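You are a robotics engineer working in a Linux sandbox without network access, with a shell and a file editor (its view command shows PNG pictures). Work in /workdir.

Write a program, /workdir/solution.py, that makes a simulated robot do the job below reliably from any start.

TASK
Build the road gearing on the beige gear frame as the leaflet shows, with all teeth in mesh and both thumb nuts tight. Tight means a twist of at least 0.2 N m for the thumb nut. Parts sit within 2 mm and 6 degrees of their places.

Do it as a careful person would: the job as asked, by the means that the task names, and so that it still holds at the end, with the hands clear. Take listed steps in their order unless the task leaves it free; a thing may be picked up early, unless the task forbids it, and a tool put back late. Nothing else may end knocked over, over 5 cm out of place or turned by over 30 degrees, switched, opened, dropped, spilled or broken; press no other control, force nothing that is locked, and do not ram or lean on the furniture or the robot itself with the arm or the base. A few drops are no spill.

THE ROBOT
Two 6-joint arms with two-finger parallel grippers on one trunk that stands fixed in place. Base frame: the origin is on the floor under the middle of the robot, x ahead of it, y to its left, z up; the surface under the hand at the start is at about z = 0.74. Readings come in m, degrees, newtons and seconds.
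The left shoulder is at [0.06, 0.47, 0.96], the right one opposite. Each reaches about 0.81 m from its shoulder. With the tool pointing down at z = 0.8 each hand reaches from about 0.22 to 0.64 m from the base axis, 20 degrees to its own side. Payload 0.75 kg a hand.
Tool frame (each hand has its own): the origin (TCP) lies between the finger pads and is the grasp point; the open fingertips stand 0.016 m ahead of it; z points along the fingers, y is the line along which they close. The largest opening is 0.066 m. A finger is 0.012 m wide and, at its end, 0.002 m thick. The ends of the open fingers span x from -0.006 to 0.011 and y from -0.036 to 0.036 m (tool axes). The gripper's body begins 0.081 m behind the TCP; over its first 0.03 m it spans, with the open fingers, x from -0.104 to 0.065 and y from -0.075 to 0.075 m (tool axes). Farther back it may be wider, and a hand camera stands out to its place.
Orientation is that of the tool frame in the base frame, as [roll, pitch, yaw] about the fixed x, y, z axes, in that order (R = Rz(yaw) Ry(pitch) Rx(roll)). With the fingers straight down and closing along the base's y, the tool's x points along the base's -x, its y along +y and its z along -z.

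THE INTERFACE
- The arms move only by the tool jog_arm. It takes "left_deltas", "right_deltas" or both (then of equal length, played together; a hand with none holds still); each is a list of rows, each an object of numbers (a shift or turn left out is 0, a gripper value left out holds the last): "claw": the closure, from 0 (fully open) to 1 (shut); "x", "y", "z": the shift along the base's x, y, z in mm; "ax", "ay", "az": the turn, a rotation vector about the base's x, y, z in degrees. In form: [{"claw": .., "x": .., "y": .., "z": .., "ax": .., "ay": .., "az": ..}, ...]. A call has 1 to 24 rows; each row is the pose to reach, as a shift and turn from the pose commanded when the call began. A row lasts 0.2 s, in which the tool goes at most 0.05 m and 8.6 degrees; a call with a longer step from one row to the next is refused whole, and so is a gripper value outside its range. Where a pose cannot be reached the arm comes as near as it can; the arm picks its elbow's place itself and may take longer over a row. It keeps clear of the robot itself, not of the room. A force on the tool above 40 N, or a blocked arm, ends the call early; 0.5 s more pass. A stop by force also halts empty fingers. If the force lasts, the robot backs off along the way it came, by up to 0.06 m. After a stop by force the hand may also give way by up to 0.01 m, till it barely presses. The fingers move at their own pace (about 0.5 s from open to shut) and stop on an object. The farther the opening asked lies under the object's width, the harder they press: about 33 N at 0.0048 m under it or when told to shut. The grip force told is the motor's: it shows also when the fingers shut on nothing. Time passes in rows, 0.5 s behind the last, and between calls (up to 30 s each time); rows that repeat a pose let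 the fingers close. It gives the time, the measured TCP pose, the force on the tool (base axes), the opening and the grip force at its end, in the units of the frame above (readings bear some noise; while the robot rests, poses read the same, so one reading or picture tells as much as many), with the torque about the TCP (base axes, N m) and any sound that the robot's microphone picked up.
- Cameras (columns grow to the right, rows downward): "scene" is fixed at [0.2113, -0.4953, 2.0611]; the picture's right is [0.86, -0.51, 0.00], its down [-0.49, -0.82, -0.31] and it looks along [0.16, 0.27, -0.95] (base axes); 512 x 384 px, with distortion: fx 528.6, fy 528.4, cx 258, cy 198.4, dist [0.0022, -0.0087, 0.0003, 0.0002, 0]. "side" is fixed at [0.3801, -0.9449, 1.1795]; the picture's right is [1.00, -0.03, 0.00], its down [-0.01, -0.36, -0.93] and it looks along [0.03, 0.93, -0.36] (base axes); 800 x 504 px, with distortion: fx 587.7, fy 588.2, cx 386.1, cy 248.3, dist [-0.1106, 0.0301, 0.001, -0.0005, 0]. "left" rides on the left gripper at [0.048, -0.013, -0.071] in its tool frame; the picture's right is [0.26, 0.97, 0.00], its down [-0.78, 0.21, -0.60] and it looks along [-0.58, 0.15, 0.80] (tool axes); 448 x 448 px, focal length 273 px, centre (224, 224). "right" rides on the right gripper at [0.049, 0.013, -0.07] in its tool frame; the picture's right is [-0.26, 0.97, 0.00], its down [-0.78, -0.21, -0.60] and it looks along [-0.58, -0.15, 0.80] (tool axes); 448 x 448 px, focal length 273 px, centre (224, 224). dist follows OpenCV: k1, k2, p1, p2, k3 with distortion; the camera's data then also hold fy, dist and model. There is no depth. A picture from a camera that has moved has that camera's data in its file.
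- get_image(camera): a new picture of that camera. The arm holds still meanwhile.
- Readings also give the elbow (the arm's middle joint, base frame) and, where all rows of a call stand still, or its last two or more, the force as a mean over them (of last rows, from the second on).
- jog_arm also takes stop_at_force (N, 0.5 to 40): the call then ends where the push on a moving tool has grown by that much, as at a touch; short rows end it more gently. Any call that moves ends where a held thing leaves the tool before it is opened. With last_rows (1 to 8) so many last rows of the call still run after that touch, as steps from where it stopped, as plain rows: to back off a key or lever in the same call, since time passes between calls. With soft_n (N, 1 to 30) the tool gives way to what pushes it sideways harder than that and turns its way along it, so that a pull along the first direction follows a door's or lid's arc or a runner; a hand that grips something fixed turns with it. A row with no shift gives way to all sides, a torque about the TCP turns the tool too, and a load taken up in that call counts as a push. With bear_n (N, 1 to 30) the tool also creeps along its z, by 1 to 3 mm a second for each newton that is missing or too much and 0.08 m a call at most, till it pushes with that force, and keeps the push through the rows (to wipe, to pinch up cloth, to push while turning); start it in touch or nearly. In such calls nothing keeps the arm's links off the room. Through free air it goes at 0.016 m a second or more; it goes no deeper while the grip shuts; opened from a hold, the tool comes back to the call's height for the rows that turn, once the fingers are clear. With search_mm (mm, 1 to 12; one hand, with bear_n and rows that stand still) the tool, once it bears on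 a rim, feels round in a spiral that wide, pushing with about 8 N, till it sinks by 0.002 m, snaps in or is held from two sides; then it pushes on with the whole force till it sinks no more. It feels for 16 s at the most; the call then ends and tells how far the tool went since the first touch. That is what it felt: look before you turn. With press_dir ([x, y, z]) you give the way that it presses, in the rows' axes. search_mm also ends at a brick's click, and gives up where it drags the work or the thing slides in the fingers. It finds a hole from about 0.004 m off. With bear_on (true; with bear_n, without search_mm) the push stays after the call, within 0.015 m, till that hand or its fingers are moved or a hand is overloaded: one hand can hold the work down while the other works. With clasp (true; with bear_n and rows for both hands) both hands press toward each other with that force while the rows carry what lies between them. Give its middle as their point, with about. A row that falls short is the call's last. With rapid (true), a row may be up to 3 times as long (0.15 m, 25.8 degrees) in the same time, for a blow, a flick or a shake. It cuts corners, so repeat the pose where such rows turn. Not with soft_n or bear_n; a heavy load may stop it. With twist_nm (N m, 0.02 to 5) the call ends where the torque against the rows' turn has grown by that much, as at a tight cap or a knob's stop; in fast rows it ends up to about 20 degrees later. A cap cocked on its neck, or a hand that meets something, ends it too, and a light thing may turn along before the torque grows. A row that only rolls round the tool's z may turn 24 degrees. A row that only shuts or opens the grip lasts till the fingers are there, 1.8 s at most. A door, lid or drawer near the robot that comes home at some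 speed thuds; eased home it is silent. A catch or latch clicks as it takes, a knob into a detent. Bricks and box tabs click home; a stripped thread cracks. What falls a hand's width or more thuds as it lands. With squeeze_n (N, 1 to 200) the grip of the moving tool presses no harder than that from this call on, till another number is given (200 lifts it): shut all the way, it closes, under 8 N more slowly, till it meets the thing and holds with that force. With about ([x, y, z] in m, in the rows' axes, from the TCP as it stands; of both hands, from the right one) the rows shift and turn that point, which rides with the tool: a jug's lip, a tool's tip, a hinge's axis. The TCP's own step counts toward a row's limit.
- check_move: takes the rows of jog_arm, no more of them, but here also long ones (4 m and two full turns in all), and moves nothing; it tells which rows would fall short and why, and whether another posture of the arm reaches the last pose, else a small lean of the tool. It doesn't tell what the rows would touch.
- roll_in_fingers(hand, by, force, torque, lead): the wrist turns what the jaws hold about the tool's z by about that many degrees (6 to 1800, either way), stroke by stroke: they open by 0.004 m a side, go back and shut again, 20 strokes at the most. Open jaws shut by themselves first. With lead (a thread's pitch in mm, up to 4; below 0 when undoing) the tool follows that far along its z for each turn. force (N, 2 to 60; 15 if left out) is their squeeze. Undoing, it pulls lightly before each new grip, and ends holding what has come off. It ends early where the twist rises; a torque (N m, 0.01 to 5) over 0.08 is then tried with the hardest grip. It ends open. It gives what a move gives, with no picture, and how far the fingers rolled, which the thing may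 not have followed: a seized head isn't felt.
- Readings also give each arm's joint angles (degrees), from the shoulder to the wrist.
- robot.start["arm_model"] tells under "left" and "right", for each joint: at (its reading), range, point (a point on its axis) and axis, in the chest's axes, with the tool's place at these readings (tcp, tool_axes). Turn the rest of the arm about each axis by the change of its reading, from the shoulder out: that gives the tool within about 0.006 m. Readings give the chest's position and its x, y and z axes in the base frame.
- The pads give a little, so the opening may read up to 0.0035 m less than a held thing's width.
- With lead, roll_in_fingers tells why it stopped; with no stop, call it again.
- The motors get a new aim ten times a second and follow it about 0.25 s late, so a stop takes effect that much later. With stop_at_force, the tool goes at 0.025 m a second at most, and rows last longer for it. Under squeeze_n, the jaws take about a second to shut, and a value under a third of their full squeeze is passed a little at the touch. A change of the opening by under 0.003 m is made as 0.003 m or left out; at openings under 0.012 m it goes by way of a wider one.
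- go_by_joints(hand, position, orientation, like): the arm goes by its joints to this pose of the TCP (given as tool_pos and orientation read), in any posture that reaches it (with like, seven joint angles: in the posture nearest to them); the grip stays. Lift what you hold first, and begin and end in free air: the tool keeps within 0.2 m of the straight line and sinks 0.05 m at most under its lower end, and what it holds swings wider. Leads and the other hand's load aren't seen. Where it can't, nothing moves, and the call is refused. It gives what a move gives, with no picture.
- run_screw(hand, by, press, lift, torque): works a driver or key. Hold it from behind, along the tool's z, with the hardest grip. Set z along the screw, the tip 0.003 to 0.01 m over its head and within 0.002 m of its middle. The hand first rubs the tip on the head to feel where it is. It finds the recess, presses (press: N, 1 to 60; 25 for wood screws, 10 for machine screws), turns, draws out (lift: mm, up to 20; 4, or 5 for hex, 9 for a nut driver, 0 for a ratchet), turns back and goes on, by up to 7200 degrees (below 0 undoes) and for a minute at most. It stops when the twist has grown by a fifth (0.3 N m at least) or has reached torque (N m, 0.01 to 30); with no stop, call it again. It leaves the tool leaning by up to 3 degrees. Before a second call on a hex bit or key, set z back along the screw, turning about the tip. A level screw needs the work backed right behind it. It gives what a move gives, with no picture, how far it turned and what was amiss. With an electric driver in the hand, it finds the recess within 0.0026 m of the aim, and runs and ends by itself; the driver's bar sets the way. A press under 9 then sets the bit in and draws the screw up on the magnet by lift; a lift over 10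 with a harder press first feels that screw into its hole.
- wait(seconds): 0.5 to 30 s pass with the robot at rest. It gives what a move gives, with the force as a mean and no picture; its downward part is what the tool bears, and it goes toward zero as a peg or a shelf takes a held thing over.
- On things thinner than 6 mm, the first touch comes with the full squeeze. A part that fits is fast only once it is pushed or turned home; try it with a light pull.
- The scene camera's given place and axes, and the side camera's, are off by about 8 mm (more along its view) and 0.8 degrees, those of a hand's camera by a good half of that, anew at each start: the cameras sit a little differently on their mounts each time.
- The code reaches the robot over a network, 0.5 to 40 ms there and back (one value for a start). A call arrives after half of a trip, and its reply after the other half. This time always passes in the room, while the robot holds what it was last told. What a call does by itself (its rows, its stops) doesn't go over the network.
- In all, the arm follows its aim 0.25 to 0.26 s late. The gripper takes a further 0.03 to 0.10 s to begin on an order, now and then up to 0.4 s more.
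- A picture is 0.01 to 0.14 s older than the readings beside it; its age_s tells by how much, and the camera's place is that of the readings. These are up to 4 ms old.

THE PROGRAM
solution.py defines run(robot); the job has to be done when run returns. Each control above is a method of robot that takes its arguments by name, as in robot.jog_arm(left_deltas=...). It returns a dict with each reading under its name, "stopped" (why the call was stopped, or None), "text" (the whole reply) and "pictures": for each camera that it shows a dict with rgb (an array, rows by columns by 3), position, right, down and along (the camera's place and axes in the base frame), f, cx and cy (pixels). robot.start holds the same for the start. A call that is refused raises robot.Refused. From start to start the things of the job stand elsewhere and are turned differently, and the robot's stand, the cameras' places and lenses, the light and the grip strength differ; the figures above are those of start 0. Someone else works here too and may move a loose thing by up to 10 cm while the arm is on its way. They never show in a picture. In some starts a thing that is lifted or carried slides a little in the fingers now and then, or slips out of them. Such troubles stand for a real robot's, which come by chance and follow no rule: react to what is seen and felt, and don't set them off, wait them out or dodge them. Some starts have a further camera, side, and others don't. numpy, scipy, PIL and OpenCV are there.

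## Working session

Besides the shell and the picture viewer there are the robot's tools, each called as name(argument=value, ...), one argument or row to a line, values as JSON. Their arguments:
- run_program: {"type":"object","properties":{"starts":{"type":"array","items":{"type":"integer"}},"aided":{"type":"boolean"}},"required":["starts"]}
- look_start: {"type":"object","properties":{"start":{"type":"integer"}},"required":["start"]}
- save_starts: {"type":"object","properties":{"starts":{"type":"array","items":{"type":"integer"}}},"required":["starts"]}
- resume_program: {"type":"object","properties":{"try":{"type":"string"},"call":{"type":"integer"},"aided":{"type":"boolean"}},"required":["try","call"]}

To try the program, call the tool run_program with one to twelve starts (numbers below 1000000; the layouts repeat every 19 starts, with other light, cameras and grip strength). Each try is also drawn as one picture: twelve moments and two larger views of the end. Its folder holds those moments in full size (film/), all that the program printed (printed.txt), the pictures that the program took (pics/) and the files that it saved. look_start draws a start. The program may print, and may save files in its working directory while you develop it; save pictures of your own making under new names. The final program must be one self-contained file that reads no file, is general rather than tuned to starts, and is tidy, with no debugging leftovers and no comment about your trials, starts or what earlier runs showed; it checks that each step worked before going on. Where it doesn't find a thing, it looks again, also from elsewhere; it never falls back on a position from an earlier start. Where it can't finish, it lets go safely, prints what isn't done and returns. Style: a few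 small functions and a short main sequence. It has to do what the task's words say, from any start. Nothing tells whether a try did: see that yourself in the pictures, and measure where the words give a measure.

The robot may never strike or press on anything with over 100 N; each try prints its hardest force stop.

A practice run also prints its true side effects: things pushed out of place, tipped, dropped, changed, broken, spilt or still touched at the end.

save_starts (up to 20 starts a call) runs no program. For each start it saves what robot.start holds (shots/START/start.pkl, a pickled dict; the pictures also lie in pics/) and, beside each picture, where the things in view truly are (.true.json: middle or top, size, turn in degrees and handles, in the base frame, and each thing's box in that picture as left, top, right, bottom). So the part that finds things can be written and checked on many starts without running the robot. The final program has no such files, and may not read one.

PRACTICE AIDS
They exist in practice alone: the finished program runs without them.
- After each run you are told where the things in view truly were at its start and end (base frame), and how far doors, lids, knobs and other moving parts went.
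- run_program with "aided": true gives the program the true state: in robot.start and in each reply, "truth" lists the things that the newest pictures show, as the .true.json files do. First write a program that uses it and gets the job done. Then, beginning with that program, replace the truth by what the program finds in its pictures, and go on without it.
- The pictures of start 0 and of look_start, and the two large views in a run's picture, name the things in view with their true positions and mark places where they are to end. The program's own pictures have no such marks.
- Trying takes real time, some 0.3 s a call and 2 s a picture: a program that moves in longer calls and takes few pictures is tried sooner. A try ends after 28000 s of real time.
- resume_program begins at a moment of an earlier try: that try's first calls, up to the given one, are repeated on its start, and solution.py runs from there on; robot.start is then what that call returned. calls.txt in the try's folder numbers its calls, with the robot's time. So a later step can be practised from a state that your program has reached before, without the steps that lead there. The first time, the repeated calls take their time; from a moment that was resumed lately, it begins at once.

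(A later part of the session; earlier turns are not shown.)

```bash
cd /workdir; ls; ls dev runs v | head -100; cat dev/kin.py; cat dev/vis0.py
```

```text
dev
pics
runs
shots
solution.py
start0
v
dev:
all1.pkl
all2.pkl
all3.pkl
base.py
ff3.py
fitall.py
fitall2.py
fitall3.py
fitfinger.py
fitfinger2.py
fitframe.py
frame1.pkl
kerr.py
kerr2.py
kin.py
mounts.pkl
ortho.py
show.py
vis0.py

runs:
002_start0
003_start4
004_start4
005_start4

v:
a.png
b.png
c.png
scenes_a.png
scenes_b.png
sides_a.png
import numpy as np, pickle, cv2, time
from scipy.spatial.transform import Rotation as Rot
DOWN = np.diag([-1.0, 1.0, -1.0])
def rz(d): return Rot.from_euler('z', d, degrees=True).as_matrix()
def ry(d): return Rot.from_euler('y', d, degrees=True).as_matrix()
def rx(d): return Rot.from_euler('x', d, degrees=True).as_matrix()
def rv(w): return Rot.from_rotvec(w).as_matrix()
def lg(R): return Rot.from_matrix(R).as_rotvec()
def lean(az, tilt, roll=0): return rz(az) @ ry(-tilt) @ DOWN @ rz(roll)
class Chain:
    def __init__(s, start, side):
        m = start['arm_model'][side]; k = [0,1,3,4,5,6]
        s.q0 = np.radians(np.array(m['at'])[k]); s.lim = np.radians(np.array(m['range'])[k])
        s.pt = np.array(m['point'])[k] + [0,0,0.96]; ax = np.array(m['axis'])[k]; s.ax = ax/np.linalg.norm(ax,axis=1)[:,None]
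        s.p0 = np.array(m['tcp']) + [0,0,0.96]; s.R0 = Rot.from_matrix(np.array(m['tool_axes']).T).as_matrix()
    def fk(s, q, jac=False):
        R = np.eye(3); t = np.zeros(3); A=[]; P=[]
        for i in range(6):
            A.append(R@s.ax[i]); P.append(R@s.pt[i]+t)
            Ri = rv(s.ax[i]*(q[i]-s.q0[i])); t = t + R@(s.pt[i]-Ri@s.pt[i]); R = R@Ri
        p = R@s.p0+t; R = R@s.R0
        if not jac: return p, R
        A=np.array(A); P=np.array(P)
        return p, R, np.vstack([np.cross(A, p-P).T, A.T])
    def ik(s, p, R, q):
        q = q.copy()
        for _ in range(50):
            p1,R1,J = s.fk(q,True); e = np.r_[p-p1, lg(R@R1.T)]
            if np.linalg.norm(e)<1e-7: break
            d = np.linalg.solve(J.T@J+1e-6*np.eye(6), J.T@e); q += d*min(1,0.3/np.abs(d).max())
        return q
LOG = []
class Arm:
    def __init__(s, robot, side):
        s.robot, s.side, s.r = robot, side, robot.start
        s.ch = Chain(robot.start, side)
        s.cp, s.cR = s.p, s.R
    @property
    def p(s): return np.array(s.r[s.side + '_tool_pos'])
    @property
    def R(s): return Rot.from_euler('xyz', s.r[s.side + '_orientation'], degrees=True).as_matrix()
    @property
    def q(s): return np.radians(np.array(s.r[s.side + '_joint angles'])[[0,1,3,4,5,6]])
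    def jog(s, rows, **kw):
        s.r = s.robot.jog_arm(**{s.side + '_deltas': rows}, **kw)
        return s.r
    def cmd(s, p, R, step=30, astep=7, hold=0, claw=None, **kw):
        while True:
            d = (np.array(p)-s.cp)*1000; w = np.degrees(lg(R@s.cR.T))
            n = int(max(1, np.ceil(np.linalg.norm(d)/step), np.ceil(np.linalg.norm(w)/astep)))
            m = min(n, 24-hold); rows = []
            for i in list(range(1, m+1)) + [m]*hold:
                row = dict(zip(('x','y','z','ax','ay','az'), map(float, np.r_[d, w]*i/n)))
                if claw is not None: row['claw'] = claw
                rows.append(row)
            s.jog(rows, **kw)
            s.cp = s.cp + d*m/n/1000; s.cR = rv(np.radians(w)*m/n)@s.cR
            LOG.append(dict(kind='move', side=s.side, cp=s.cp, cR=s.cR, r={k:v for k,v in s.r.items() if k!='pictures'}))
            if s.r['stopped']: print('STOP', s.r['stopped'])
            if m==n or s.r['stopped']: return s.r
    def to(s, p, R, it=1, **kw):
        s.cmd(p, R, **kw)
        for _ in range(it-1):
            s.cmd(s.cp + p - s.p, R@s.R.T@s.cR, **kw)
def snap(robot, cam, tag, arm=None):
    r = robot.get_image(camera=cam)
    LOG.append(dict(kind='pic', tag=tag, cam=cam, r=r, cp=None if arm is None else arm.cp, cR=None if arm is None else arm.cR))
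    return r
def save(robot):
    pickle.dump((robot.start, LOG), open('log.pkl', 'wb'))
import numpy as np, cv2, pickle
from scipy.spatial.transform import Rotation as Rot
def rv(w): return Rot.from_rotvec(w).as_matrix()
def pose(R=None,t=(0,0,0)):
    T=np.eye(4); T[:3,3]=t
    if R is not None: T[:3,:3]=R
    return T
def twist(x): return pose(rv(x[3:]),x[:3])
def untwist(T): return np.r_[T[:3,3],Rot.from_matrix(T[:3,:3]).as_rotvec()]
inv=np.linalg.inv
def ap(T,P): return P@T[:3,:3].T+T[:3,3]
def campose(p):
    return pose(Rot.from_matrix(np.c_[p['right'],p['down'],p['along']]).as_matrix(),np.array(p['position'])*1000)
F=272.6
def proj(P): return P[...,:2]/P[...,2:]*F+223.5
# primitives: return (points, tangents)
def ring(c,r,z,n=48):
    a=(np.arange(n)+.5)*2*np.pi/n
    return np.c_[c[0]+r*np.cos(a),c[1]+r*np.sin(a),np.full(n,z)],np.c_[-np.sin(a),np.cos(a),0*a]
def line(a,b,n):
    a=np.array(a,float);b=np.array(b,float);s=(np.arange(n)+.5)/n
    return a+s[:,None]*(b-a),np.tile((b-a)/np.linalg.norm(b-a),(n,1))
def sides(c,r,z0,z1,eye,n):
    d=eye[:2]-c; a0=np.arctan2(d[1],d[0]); da=np.arccos(min(1,r/np.linalg.norm(d)))
    out=[]
    for s in (1,-1):
        p=np.array(c)+r*np.array([np.cos(a0+s*da),np.sin(a0+s*da)])
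        out.append(line([*p,z0],[*p,z1],n) if s<0 else line([*p,z1],[*p,z0],n))
    return out
def hidden(P,eye,solids,eps=0.25):
    D=eye-P; H=np.zeros(len(P),bool)
    with np.errstate(all='ignore'):
      for s in solids:
        z0,z1=s[-2]+eps,s[-1]-eps
        a,b=(z0-P[:,2])/D[:,2],(z1-P[:,2])/D[:,2]
        lo,hi=np.maximum(np.minimum(a,b),0),np.minimum(np.maximum(a,b),1)
        if s[0]=='c':
            q=P[:,:2]-s[1]; t=np.clip(-(q*D[:,:2]).sum(1)/(D[:,:2]**2).sum(1),lo,hi)
            H|=(lo<hi)&(np.linalg.norm(q+t[:,None]*D[:,:2],axis=1)<s[2]-eps)
        else:
            for k in (0,1):
                a,b=(s[1+2*k]+eps-P[:,k])/D[:,k],(s[2+2*k]-eps-P[:,k])/D[:,k]
                lo,hi=np.maximum(lo,np.minimum(a,b)),np.minimum(hi,np.maximum(a,b))
            H|=lo<hi
    return H
def project(T,P,Tn):
    C=ap(T,P); u=proj(C); u2=proj(C+0.1*Tn@T[:3,:3].T); t=u2-u; t/=np.linalg.norm(t,axis=1)[:,None]+1e-12
    return u,np.c_[-t[:,1],t[:,0]],C
def prep(rgb):
    return cv2.GaussianBlur(np.sqrt(rgb.astype(np.float32)+8)*16,(0,0),0.6)
def profiles(img,u,n,k,step=0.5):
    s=np.arange(-k-1,k+1+1e-6,step); t=np.c_[n[:,1],-n[:,0]]
    pr=0
    for o in (-1.,0.,1.):
        g=(u[:,None]+s[None,:,None]*n[:,None]+o*t[:,None]).astype(np.float32)
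        pr=pr+cv2.remap(img,g[...,0],g[...,1],cv2.INTER_LINEAR,borderMode=cv2.BORDER_REPLICATE)/3
    d=pr[:,3:-1]-pr[:,1:-3]
    return s[2:-2],np.linalg.norm(d,axis=2)
def match(img,u,n,k):
    s,g=profiles(img,u,n,k)
    pk=(g[:,1:-1]>=g[:,:-2])&(g[:,1:-1]>g[:,2:])
    sc=np.sqrt(g[:,1:-1])*np.exp(-0.5*(s[1:-1]/(0.7*k))**2)*pk
    j=sc.argmax(1)+1;i=np.arange(len(u))
    a,b,c=g[i,j-1],g[i,j],g[i,j+1]
    off=s[j]+0.5*np.clip(0.5*(a-c)/(a-2*b+c-1e-9),-1,1)
    w=np.clip((b-4)/10,0,1)*(sc.max(1)>0)
    return off,w
def draw(rgb,us,sc=2,crop=None):
    im=cv2.resize(rgb,None,fx=sc,fy=sc,interpolation=cv2.INTER_CUBIC)
    for u,col in us:
        for p in u:
            if np.abs(p).max()<1e4: cv2.circle(im,tuple(((p+.5)*sc*16-8).astype(int).tolist()),14,col,-1,cv2.LINE_AA,4)
    if crop is not None: im=im[crop[1]*sc:crop[3]*sc,crop[0]*sc:crop[2]*sc]
    return im[::-1,::-1].copy()
def mont(L,n):
    L=list(L)
    while len(L)%n: L.append(np.zeros_like(L[0]))
    return np.vstack([np.hstack(L[i:i+n]) for i in range(0,len(L),n)])
def pics(run):
    st,L=pickle.load(open(f'runs/{run}/log.pkl','rb')); out=[]; last={}
    for e in L:
        if e['kind']=='move': last=e['r']
        else: e['last']=last; out.append(e)
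    return st,out
def edgemaps(img,blur):
    gx=cv2.Sobel(img,cv2.CV_32F,1,0,scale=1/8);gy=cv2.Sobel(img,cv2.CV_32F,0,1,scale=1/8)
    a,b,c=[cv2.GaussianBlur(x.sum(2),(0,0),0.8) for x in (gx*gx,gx*gy,gy*gy)]
    tr=a+c; out=[]
    for th in np.arange(12)*np.pi/12:
        d=((a-c)*np.cos(2*th)+2*b*np.sin(2*th))/(tr+40)
        d=np.maximum(d,0)**2
        if blur>1: d=cv2.dilate(d,cv2.getStructuringElement(cv2.MORPH_ELLIPSE,(2*(blur//2)+1,)*2))
        out.append(cv2.GaussianBlur(d.astype(np.float32),(0,0),0.5*blur))
    return np.array(out)
def score(E,Ts,P,Tn,mask=None):
    Ts=np.array(Ts); C=np.einsum('kij,nj->kni',Ts[:,:3,:3],P)+Ts[:,None,:3,3]
    u=proj(C); t=proj(C+np.einsum('kij,nj->kni',Ts[:,:3,:3],Tn)*.1)-u
    b=np.round((np.arctan2(t[...,1],t[...,0])+np.pi/2)/(np.pi/12)).astype(int)%12
    ok=(u>0).all(2)&(u<447).all(2)&(C[...,2]>10); ui=np.clip(np.round(u),0,447).astype(int)
    if mask is not None: ok&=~mask[ui[...,1],ui[...,0]]
    return ((E[b,ui[...,1],ui[...,0]]-0.2)*ok).sum(1)/len(P)
```

View /workdir/start0/pics/000_scene.png

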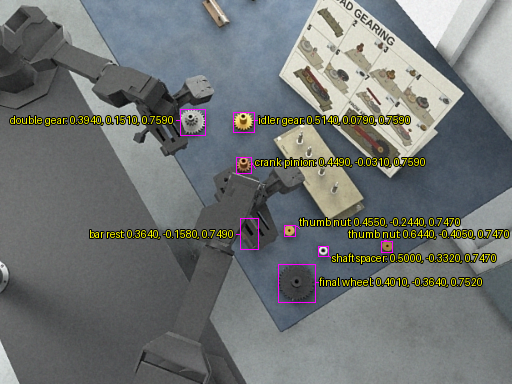

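View /workdir/start0/pics/000_side.png

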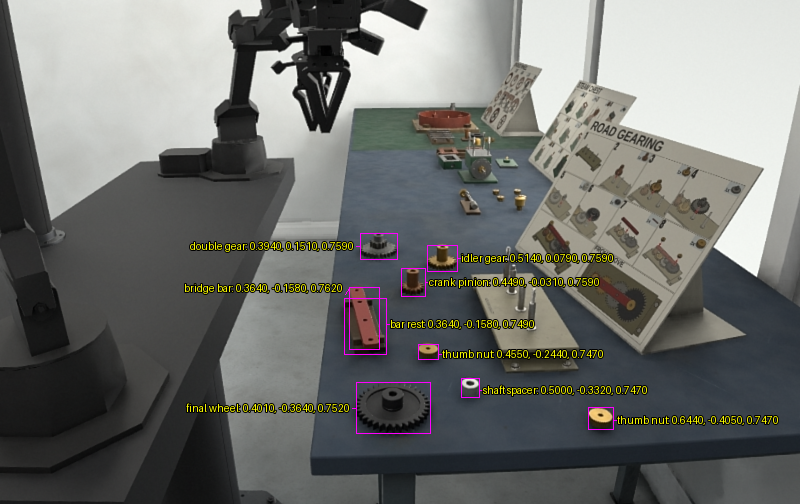

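```bash
cd /workdir; cat dev/fitframe.py; cat dev/fitall3.py; cat dev/fitall.py; cat dev/ff3.py; cat dev/fitfinger2.py
```

```text
import sys; sys.path.insert(0,'dev')
from vis0 import *
import itertools
def toolpose(r,side): return pose(Rot.from_euler('xyz',r[side+'_orientation'],degrees=True).as_matrix(),np.array(r[side+'_tool_pos'])*1000)
MT=pickle.load(open('dev/mounts.pkl','rb'))
def fingermask(M,gap,grow=5):
    m=np.zeros((448,448),np.uint8)
    for s in (1,-1):
        V=np.array([[8.7,0,16],[8.7,2,16],[-1.1,0,16],[-1.1,2,16],[18.2,21.6,-30],[-17.5,4.5,-30],[18.2,4.5,-30],[-17.5,21.6,-30],[31,6,-50],[31,28,-50],[-29,7.7,-62],[-29,30,-62]],float)
        V[:,1]=s*(V[:,1]+gap/2); C=ap(inv(M),V); C[:,2]=np.maximum(C[:,2],3)
        cv2.fillConvexPoly(m,cv2.convexHull(np.clip(proj(C),-1e4,1e4).astype(np.int32)),1)
    return cv2.dilate(m,np.ones((2*grow+1,)*2,np.uint8))>0
G=dict(w0=-55,w1=55,l0=-135,l1=115,th=5,y1=80,y2=37.5,y3=-22.5,y4=-80,r=4.5,h=40,rp=2.8,hp=47,rs=2.8,hs=62,rw=8,hw=1,f0=-150,f1=130,fw=50,fz=-17,fb=-20,x2=0,x3=0)
def frame(g,eye):
    E=[];S=[('b',g['w0'],g['w1'],g['l0'],g['l1'],-g['th'],0)]
    c=[(g['w0'],g['l0']),(g['w1'],g['l0']),(g['w1'],g['l1']),(g['w0'],g['l1'])]
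    for i,n in enumerate((14,30,14,30)):
        a,b=np.array(c[i]),np.array(c[(i+1)%4]); d=b-a; front=(np.array([d[1],-d[0]])@(eye[:2]-a))>0
        z=-g['th'] if front else 0
        E.append(line([*a,z],[*b,z],n))
    for y in (g['f0'],g['f1']):
        front=(eye[1]-y)*y>0; z=g['fb'] if front else g['fz']
        E.append(line([-g['fw'],y,z],[g['fw'],y,z],10))
    for k in (1,2,3,4):
        c=np.array([g.get(f'x{k}',0),g[f'y{k}']]); r2,h2=(g['rs'],g['hs']) if k in(1,4) else (g['rp'],g['hp'])
        S+=[('c',c,g['r'],0,g['h']),('c',c,r2,g['h'],h2)]
        E+=sides(c,g['r'],4,g['h']-2,eye,8)+sides(c,r2,g['h']+2,h2-1.5,eye,4 if k in(1,4) else 1)
        a0=np.arctan2(*(eye[:2]-c)[::-1])
        def arc(r,z,a):
            a=a0+np.radians(a); return np.c_[c[0]+r*np.cos(a),c[1]+r*np.sin(a),np.full(len(a),z)],np.c_[-np.sin(a),np.cos(a),0*a]
        E+=[arc(g['rw'],0,np.arange(-75,76,25)),arc(g['rw'],g['hw'],np.array([100,120,-100,-120])),arc(r2-.7,h2,np.array([160,180,200]))]
    P=np.vstack([e[0] for e in E]);T=np.vstack([e[1] for e in E])
    return P,T,S
def usable(it,T,P,Tn,S):
    u,n,C=project(T,P,Tn); ok=(u>3).all(1)&(u<444).all(1)&(C[:,2]>10); ui=np.clip(u,0,447).astype(int)
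    return u,n,ok&~it['mask'][ui[:,1],ui[:,0]]&~hidden(P,inv(T)[:3,3],S)
def load(run,start,idx,F0):
    st,P=pics(run); out=[]
    for i in idx:
        e=P[i]; side=e['cam']; M=MT[(start,side)]; rgb=e['r']['pictures'][side]['rgb']
        tool=toolpose(e['last'],side)
        out.append(dict(rgb=rgb,img=prep(rgb),mask=fingermask(M,e['last'][side+'_finger_gap']*1000),T=inv(tool@M)@F0,side=side,tool=tool,M=M,last=e['last'],cp=e['cp'],cR=e['cR']))
    return out
def coarse(it,g):
    for blur,rot,tr,n in ((9,0.09,10,5000),(6,0.03,6,3000),(4,0.015,4,2000)):
        E=edgemaps(it['img'],blur); T=it['T']; P,Tn,S=frame(g,inv(T)[:3,3]); ok=~hidden(P,inv(T)[:3,3],S)
        rng=np.random.default_rng(0); X=rng.uniform(-1,1,(n,6))*np.r_[tr,tr,tr,rot,rot,rot]; X[0]=0
        Ts=np.tile(np.eye(4),(n,1,1)); Ts[:,:3,:3]=rv(X[:,3:]); Ts[:,:3,3]=X[:,:3]; Ts=Ts@T
        s=score(E,Ts,P[ok],Tn[ok],it['mask']); it['T']=Ts[s.argmax()]
def bundle(items,g,free,model,ranges,prior=None):
    for rng in ranges:
        nf=len(free); N=nf+6*len(items); H=np.zeros((N,N)); b=np.zeros(N); allr=[]
        for j,it in enumerate(items):
            T=it['T']; eye=inv(T)[:3,3]; P,Tn,S=model(g,eye); u,n,ok=usable(it,T,P,Tn,S)
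            off,w=match(it['img'],u,n,rng); w=w*ok; w0=w.copy(); w=w/(1+(off/(0.35*rng))**2)
            J=np.zeros((len(u),N))
            for k,name in enumerate(free):
                g2=dict(g); g2[name]+=.01; J[:,k]=((proj(ap(T,model(g2,eye)[0]))-u)*n).sum(1)/.01
            for k in range(6):
                d=np.zeros(6); d[k]=1e-4; J[:,nf+6*j+k]=((proj(ap(twist(d)@T,P))-u)*n).sum(1)/1e-4
            J[~ok]=0
            H+=J.T@(J*w[:,None]); b+=J.T@(w*off); it['u']=u[ok]; it['m']=(u+off[:,None]*n)[ok]; it['off']=off[ok]; allr+=list(off[w0>.5])
            it['H']=J[:,nf+6*j:nf+6*j+6].T@(J[:,nf+6*j:nf+6*j+6]*w[:,None])
        H+=np.diag(np.r_[np.full(nf,.05),np.tile([.003]*3+[50]*3,len(items))])
        x=np.linalg.solve(H,b)
        for k,name in enumerate(free): g[name]+=x[k]
        for j,it in enumerate(items): it['T']=twist(x[nf+6*j:nf+6*j+6])@it['T']
    print({k:round(float(v),2) for k,v in g.items()},np.median(np.abs(allr)).round(3))
if __name__=='__main__':
    items=load('003_start4',4,list(range(1,10))+list(range(13,22)),pose(None,[505,-35,760]))
    for it in items: coarse(it,G)
    free=[k for k in G if k not in('y1','y4')]
    bundle(items,G,[],frame,[10,8,6,6]); bundle(items,G,free,frame,[8,8,6,6,5,4,4,3,3])
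    cv2.imwrite('v/a.png',mont([draw(it['rgb'],[(it['u'],(255,0,0))],1) for it in items[:12]],4)[...,::-1])
    pickle.dump((G,items),open('dev/frame1.pkl','wb'))
import sys,json; sys.path.insert(0,'dev')
import vis0
from fitall import *
import fitall
G0,items=pickle.load(open('dev/all2.pkl','rb'))
for gam in (1.0,1.6):
    G=dict(G0)
    for it in items: it['img']=cv2.GaussianBlur((it['rgb'].astype(np.float32)/255)**gam*255*gam,(0,0),0.6)
    free=[k for k in G if k not in('fw','x2','x3','Sa','N1a','N2a','y1','B1','Ih')]
    d=38-G['Ih']
    for k in ['Fz','Ph','Pt','Ih','It','Dh','Dt','Dt2','Wh','Wt','Sh','Nh','Nz','Bz']: G[k]+=d
    its=[dict(it,T=it['T']@pose(None,[0,0,-d])) for it in items]
    bundle2(its,G,free,[3,2.5,2,2,2,2])
    if gam==1.0: pickle.dump((G,its),open('dev/all3.pkl','wb'))
# intrinsics
G,items=pickle.load(open('dev/all3.pkl','rb'))
for side in ('left','right'):
    H=np.zeros((4,4));b=np.zeros(4)
    for it in items:
        if it['side']!=side: continue
        T=it['T']; P,Tn,Hd,ix=scene(G,inv(T)[:3,3]); u,n,ok=vis(it,T,P,Tn,Hd); u[~ok]=0
        off,w=match(it['img'],u,n,2); w=w*ok/(1+(off/.6)**2); c=(u-223.5)/F
        J=np.c_[(c*n).sum(1),n,(c*n).sum(1)*(c*c).sum(1)*F,np.array([((proj(ap(twist(np.eye(6)[k]*1e-4)@T,P))-u)*n).sum(1)/1e-4 for k in range(6)]).T]; J[~ok]=0
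        A=J.T@(J*w[:,None]); g=J.T@(w*off); K=A[:4,4:]@inv(A[4:,4:]); H+=A[:4,:4]-K@A[4:,:4]; b+=g[:4]-K@g[4:]
    print(side,np.linalg.solve(H,b).round(4))
import sys,json; sys.path.insert(0,'dev')
from fitframe import *
G,items0=pickle.load(open('dev/frame1.pkl','rb'))
G.update(Fx=505.,Fy=-35.,Fz=762.,Fa=0.)
tr=json.load(open('shots/4/pics/000_scene.true.json'))['things']
ob=['P','I','D','S','W','B','N1','N2']
for k,t in zip(ob,tr):
    G[k+'x'],G[k+'y']=t['centre'][0]*1000,t['centre'][1]*1000; G[k+'a']=t['yaw']
TR=dict(G)
G.update(Ph=38,Pr=10,Pb=5,Pt=10,Pw0=1.9,Pw1=.8,Proot=14.4,Ih=38,Ir=10,Ib=5,It=10,Iw0=1.9,Iw1=.8,Iroot=21.9,Dh=38,Dr=9,Db=5,Dt=10,Dt2=26,Dw0=1.9,Dw1=.8,Droot=31.9,Ew0=1.9,Ew1=.8,Eroot=11.9,Ea=0,
  Wh=24,Wr=11,Wb=5,Wt=10,Ww0=1.9,Ww1=.8,Wroot=39.4,Wrim=33,Sh=14,Sr=11,Sb=5,Nh=13,Nr=13.2,Nb=3,Nz=3,Bl=92.5,Bw=11,Bz=26,Bt=8,Bb=3.2,B1=-80,B2=-37.4,B3=22.6,B4=80)
def teeth(n,w0,w1,root,z,ph=0):
    pr=n*1.25; P=[];T=[]
    for s in (1,-1):
        for f in (0.1,0.8):
            P.append([pr-.5+f*2.5,s*(w0+(w1-w0)*f),z]); T.append([2.5,s*(w1-w0),0])
    P.append([root*np.cos(np.pi/n),root*np.sin(np.pi/n),z]);T.append([-np.sin(np.pi/n),np.cos(np.pi/n),0])
    P=np.array(P);T=np.array(T);T/=np.linalg.norm(T,axis=1)[:,None]
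    Rs=rv(np.outer(np.arange(n)*2*np.pi/n+np.radians(ph),[0,0,1]))
    return np.einsum('kij,nj->kni',Rs,P).reshape(-1,3),np.einsum('kij,nj->kni',Rs,T).reshape(-1,3)
O=np.zeros(2)
def arc(r,z,a,eye):
    a=np.arctan2(eye[1],eye[0])+np.radians(a); return np.c_[r*np.cos(a),r*np.sin(a),np.full(len(a),z)],np.c_[-np.sin(a),np.cos(a),0*a]
def part(k,g,eye):
    k=k[0]; q=lambda s:g[k+s]
    if k=='B':
        E=[ring([g[f'B{i}'],0],q('b'),q('z'),12) for i in (1,2,3,4)]
        for s in (1,-1):
            z=q('z')-(q('t') if eye[1]*s>q('w') else 0); E.append(line([-85,s*q('w'),z],[85,s*q('w'),z],24))
            z=q('z')-(q('t') if eye[0]*s>q('l') else 0); E.append(line([s*q('l'),-5,z],[s*q('l'),5,z],4))
        return E,[('b',-q('l'),q('l'),-q('w'),q('w'),q('z')-q('t'),q('z'))]
    z0={'S':0,'N':g['Nz'],'D':g['Dt2']}.get(k,g.get(k+'t'))
    E=[ring(O,q('b'),q('h'),16),arc(q('r'),q('h'),np.arange(95,266,10),eye),arc(q('r'),q('h')-.3,np.arange(-80,81,20),eye)]+sides(O,q('r'),z0+1,q('h')-1,eye,6)
    S=[('c',O,q('r'),z0,q('h'))]
    if k in 'SN': E.append(arc(q('r'),z0,np.arange(-60,61,15),eye))
    else:
        n=dict(P=14,I=20,D=28,W=34)[k]; E.append(teeth(n,q('w0'),q('w1'),q('root'),q('t'))); S.append(('c',O,n*1.25,0,q('t')))
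    if k=='D': E.append(teeth(12,g['Ew0'],g['Ew1'],g['Eroot'],g['Dt2'],g['Ea'])); S.append(('c',O,17,g['Dt'],g['Dt2']))
    if k=='W': E.append(ring(O,g['Wrim'],g['Wt'],40))
    return E,S
def opose(k,g): return pose(rv([0,0,np.radians(g[k+'a'])]),[g[k+'x'],g[k+'y'],g['Fz'] if k=='F' else 740])
def one(k,g,eye):
    W=opose(k,g); e=ap(inv(W),eye)
    if k=='F': P,T,S=frame(g,e)
    else: E,S=part(k,g,e); P=np.vstack([x[0] for x in E]);T=np.vstack([x[1] for x in E])
    return ap(W,P),T@W[:3,:3].T,S,W
def scene(g,eye):
    A=[one(k,g,eye) for k in ['F']+ob]
    P=np.vstack([a[0] for a in A]);T=np.vstack([a[1] for a in A]); H=np.zeros(len(P),bool)
    for a in A: H|=hidden(ap(inv(a[3]),P),ap(inv(a[3]),eye),a[2])
    return P,T,H,np.cumsum([0]+[len(a[0]) for a in A])
def vis(it,T,P,Tn,H):
    u,n,C=project(T,P,Tn); ok=(u>3).all(1)&(u<444).all(1)&(C[:,2]>10)&(C[:,2]<420); ui=np.clip(u,0,447).astype(int)
    return u,n,ok&~it['mask'][ui[:,1],ui[:,0]]&~H
def coarse2(it,g,stages=((9,0.08,10,4000),(6,0.03,6,2500),(4,0.012,3,1500))):
    for blur,rot,tr,n in stages:
        E=edgemaps(it['img'],blur); T=it['T']; P,Tn,H,_=scene(g,inv(T)[:3,3]); C=ap(T,P); ok=~H&(C[:,2]<420)&(C[:,2]>10)&(np.abs(proj(C)-224)<260).all(1)
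        rng=np.random.default_rng(0); X=rng.uniform(-1,1,(n,6))*np.r_[tr,tr,tr,rot,rot,rot]; X[0]=0
        Ts=np.tile(np.eye(4),(n,1,1)); Ts[:,:3,:3]=rv(X[:,3:]); Ts[:,:3,3]=X[:,:3]; Ts=Ts@T
        s=score(E,Ts,P[ok],Tn[ok],it['mask']); it['T']=Ts[s.argmax()]
def owner(name):
    for j,k in enumerate(ob):
        if name[:-1]==k and name[-1] in 'xya': return [j+1]
    if name[0]=='N': return [7,8]
    if name[0]=='E': return [3]
    if name[0] in 'PIDSWB': return [1+ob.index(name[0])]
    return [0]
def bundle2(items,g,free,ranges):
    for rng in ranges:
        nf=len(free); N=nf+6*len(items); H=np.zeros((N,N)); b=np.zeros(N); allr=[]
        for j,it in enumerate(items):
            T=it['T']; eye=inv(T)[:3,3]; P,Tn,Hd,ix=scene(g,eye); u,n,ok=vis(it,T,P,Tn,Hd); u[~ok]=0
            off,w=match(it['img'],u,n,rng); w=w*ok; w0=w.copy(); w=w/(1+(off/(0.3*rng))**2)
            J=np.zeros((len(u),nf+6))
            for k,name in enumerate(free):
                g2=dict(g); g2[name]+=.01
                for o in owner(name):
                    sl=slice(ix[o],ix[o+1])
                    if ok[sl].any(): J[sl,k]=((proj(ap(T,one((['F']+ob)[o],g2,eye)[0]))-u[sl])*n[sl]).sum(1)/.01
            for k in range(6):
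                d=np.zeros(6); d[k]=1e-4; J[:,nf+k]=((proj(ap(twist(d)@T,P))-u)*n).sum(1)/1e-4
            J[~ok]=0; J[np.abs(J[:,:nf]).max(1,initial=0)>50]=0; I=np.r_[:nf,nf+6*j:nf+6*j+6]
            H[np.ix_(I,I)]+=J.T@(J*w[:,None]); b[I]+=J.T@(w*off); it['u']=u[ok]; allr+=list(off[w0>.5]); it['med']=np.median(np.abs(off[ok])); it['H']=J[:,nf:].T@(J[:,nf:]*w[:,None])
        H+=np.diag(np.r_[np.full(nf,.05),np.tile([.003]*3+[50]*3,len(items))])
        for k,name in enumerate(free):
            if name[:-1] in ob and name[-1] in 'xy': H[k,k]+=30; b[k]+=30*(TR[name]-g[name])
        x=np.linalg.solve(H,b)
        for k,name in enumerate(free): g[name]+=x[k]
        for j,it in enumerate(items): it['T']=twist(x[nf+6*j:nf+6*j+6])@it['T']
    print(' '.join(f'{k}={v:.2f}' for k,v in g.items()),np.median(np.abs(allr)).round(3)); print([round(float(it['med']),2) for it in items])
if __name__=='__main__':
    # the frame's place from the pinion and the other parts
    best=None
    for it in items0: it['TF']=it['T']
    Es=[edgemaps(it['img'],4) for it in items0]
    P,Tn,_,_=one('P',G,np.array([400,0,1200.]))
    cand=list(itertools.product(np.arange(495,516,1.5),np.arange(-50,-20,1.5),np.arange(758,771,1.5)))
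    s=sum(score(E,[it['TF']@pose(None,-np.array(c)) for c in cand],P,Tn,it['mask']) for E,it in zip(Es,items0))
    G['Fx'],G['Fy'],G['Fz']=cand[s.argmax()]; print(cand[s.argmax()])
    for it in items0: it['T']=it['TF']@inv(opose('F',G))
    items1=load('004_start4',4,list(range(0,28))+[33],np.eye(4))
    for it in items1: coarse2(it,G)
    items=items0+items1
    bundle2(items,G,['Fx','Fy','Fz','Fa']+[k+'a' for k in 'PIDWB']+['Ea'],[6,5,4,3])
    pickle.dump((G,items),open('dev/all1.pkl','wb'))
    cv2.imwrite('v/a.png',mont([draw(it['rgb'],[(it['u'],(255,0,0))],1) for it in items1[1::2][:14]+items1[2:3]+items0[1:2]],4)[...,::-1])
import sys; sys.path.insert(0,'dev')
from vis0 import *
from scipy.optimize import least_squares
NOM=twist(np.r_[48,12.6,-70.5,-0.4483,-0.5822,1.7591])
pts=[(66.1,-1,'n',(240,397)),(66.1,-1,'f',(263,440)),(66.1,1,'n',(617,303)),(66.1,1,'f',(616,357)),(33.1,-1,'n',(324,377)),(33.1,-1,'f',(345,418)),(33.1,1,'n',(513,335)),(0,1,'n',(416,353))]
lns=[(66.1,-1,'o',(0,528)),(66.1,-1,'i',(163,896)),(66.1,1,'o',(896,338)),(66.1,1,'i',(884,896)),(33.1,-1,'o',(0,548)),(33.1,-1,'i',(288,896)),(33.1,1,'o',(870,427)),(33.1,1,'i',(716,896)),(0,-1,'o',(100,580)),(0,1,'o',(740,530))]
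def res(v):
    xa,xb,xa2,xc2,yc,yc2,y2,y0=v[:8]; T=inv(pose(None,v[8:11])@NOM@pose(rv(v[11:]/100))); r=[]
    pr=lambda p: proj(ap(T,np.array(p,float)))
    for gap,s,k,u in pts: r+=list(pr([xb if k=='n' else xa,s*(gap/2+y0),16])-(np.array(u)/2-.5))
    for gap,s,k,u in lns:
        y=gap/2+y0
        a,b=(pr([xb,s*(y+yc),16]),pr([xc2,s*(y+yc2),-30])) if k=='o' else (pr([xa,s*y,16]),pr([xa2,s*(y+y2),-30]))
        d=(b-a)/np.linalg.norm(b-a); e=np.array(u)/2-.5-a; r.append(d[0]*e[1]-d[1]*e[0])
    return np.r_[r,v[8:11]/4,v[11:]/.5,yc-.5]
s=least_squares(res,np.r_[-3.5,5,-15,22,.7,17,0,0,np.zeros(6)]); print(s.x.round(2),s.fun.round(1))
import sys; sys.path.insert(0,'dev')
from fitfinger import *
import itertools
NOM={'left':twist(np.r_[48,-12.6,-70.5,-0.5437,-0.4181,1.2643]),'right':twist(np.r_[48,12.6,-70.5,-0.4483,-0.5822,1.7591])}
X={}
sel=np.r_[0:46,66:112]
def mdl(g,gap,side):
    p,t=model(g,gap,side)
    keep=np.ones(len(p),bool); keep[46:66]=keep[112:]=False
    return p[keep],t[keep]
for k in keys:
    it=[i for i in items if i['key']==k][0]; E=edgemaps(it['img'],3)
    p,t=mdl(g,it['gap'],k[1])
    G=np.array(list(itertools.product(np.arange(-10,10.1,1),np.arange(-10,10.1,1),np.arange(-8,8.1,1.))))
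    Ts=[inv(pose(None,d)@NOM[k[1]]) for d in G]
    s=score(E,Ts,p,t); s=s-0.0003*(G**2).sum(1); X[k]=np.r_[G[s.argmax()],0,0,0]
def mount(k,x): return pose(None,x[:3])@NOM[k[1]]@pose(rv(x[3:]/100))
for rng in (6,4,3,2,2,1.5):
    cor=[]
    for it in items:
        p,t=mdl(g,it['gap'],it['key'][1]); u,n,C=project(inv(mount(it['key'],X[it['key']])),p,t)
        off,w=match(it['img'],u,n,rng); w=w*((u>2)&(u<445)).all(1)
        cor.append((u+off[:,None]*n,n,w))
    def res(v):
        gg=v[:len(g)].copy(); r=[(gg[7]+gg[15])*3,(gg[7]-gg[15])*30,(gg[4]-gg[12])*3]
        for it,(tu,n,w) in zip(items,cor):
            j=keys.index(it['key']); x=v[len(g)+6*j:len(g)+6*j+6]
            p,t=mdl(gg,it['gap'],it['key'][1]); u=proj(ap(inv(mount(it['key'],x)),p))
            r.append(((u-tu)*n).sum(1)*w/0.5)
        for j in range(len(keys)):
            x=v[len(g)+6*j:len(g)+6*j+6]; r.append(x/np.r_[3,3,3,.5,.5,.5])
        return np.hstack(r)
    v=np.r_[g,np.hstack([X[k] for k in keys])]
    from scipy.sparse import lil_matrix
    n0=len(res(v)); S=lil_matrix((n0,len(v))); S[:,:len(g)]=1; o=3
    for it in items:
        j=keys.index(it['key']); S[o:o+92,len(g)+6*j:len(g)+6*j+6]=1; o+=92
    for j in range(len(keys)): S[o:o+6,len(g)+6*j:len(g)+6*j+6]=1; o+=6
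    from scipy.optimize._numdiff import approx_derivative
    for _ in range(4):
        r=res(v); J=approx_derivative(res,v,method='2-point',sparsity=S).toarray()
        w=np.ones(n0); w[3:3+92*len(items)]=1/(1+(r[3:3+92*len(items)]/(rng))**2)
        v=v-np.linalg.solve(J.T@(J*w[:,None]),J.T@(w*r))
    g=v[:len(g)]; X={k:v[len(g)+6*j:len(g)+6*j+6] for j,k in enumerate(keys)}
    print(rng,g.round(2).tolist(),np.median(np.abs(r))*.5)
A=np.array([X[k] for k in keys]); print(A[::2].mean(0).round(2),A[1::2].mean(0).round(2),A.std(0).round(2)); print(A[:10].round(1))
pickle.dump({k:mount(k,X[k]) for k in keys},open('dev/mounts.pkl','wb'))
out=[]
for it in [items[i] for i in (0,1,8,9,40,43)]:
    p,t=mdl(g,it['gap'],it['key'][1]); u,n,C=project(inv(mount(it['key'],X[it['key']])),p,t)
    out.append(draw(it['rgb'],[(u,(255,0,0))],1))
cv2.imwrite('v/a.png',mont(out,3)[...,::-1])
```

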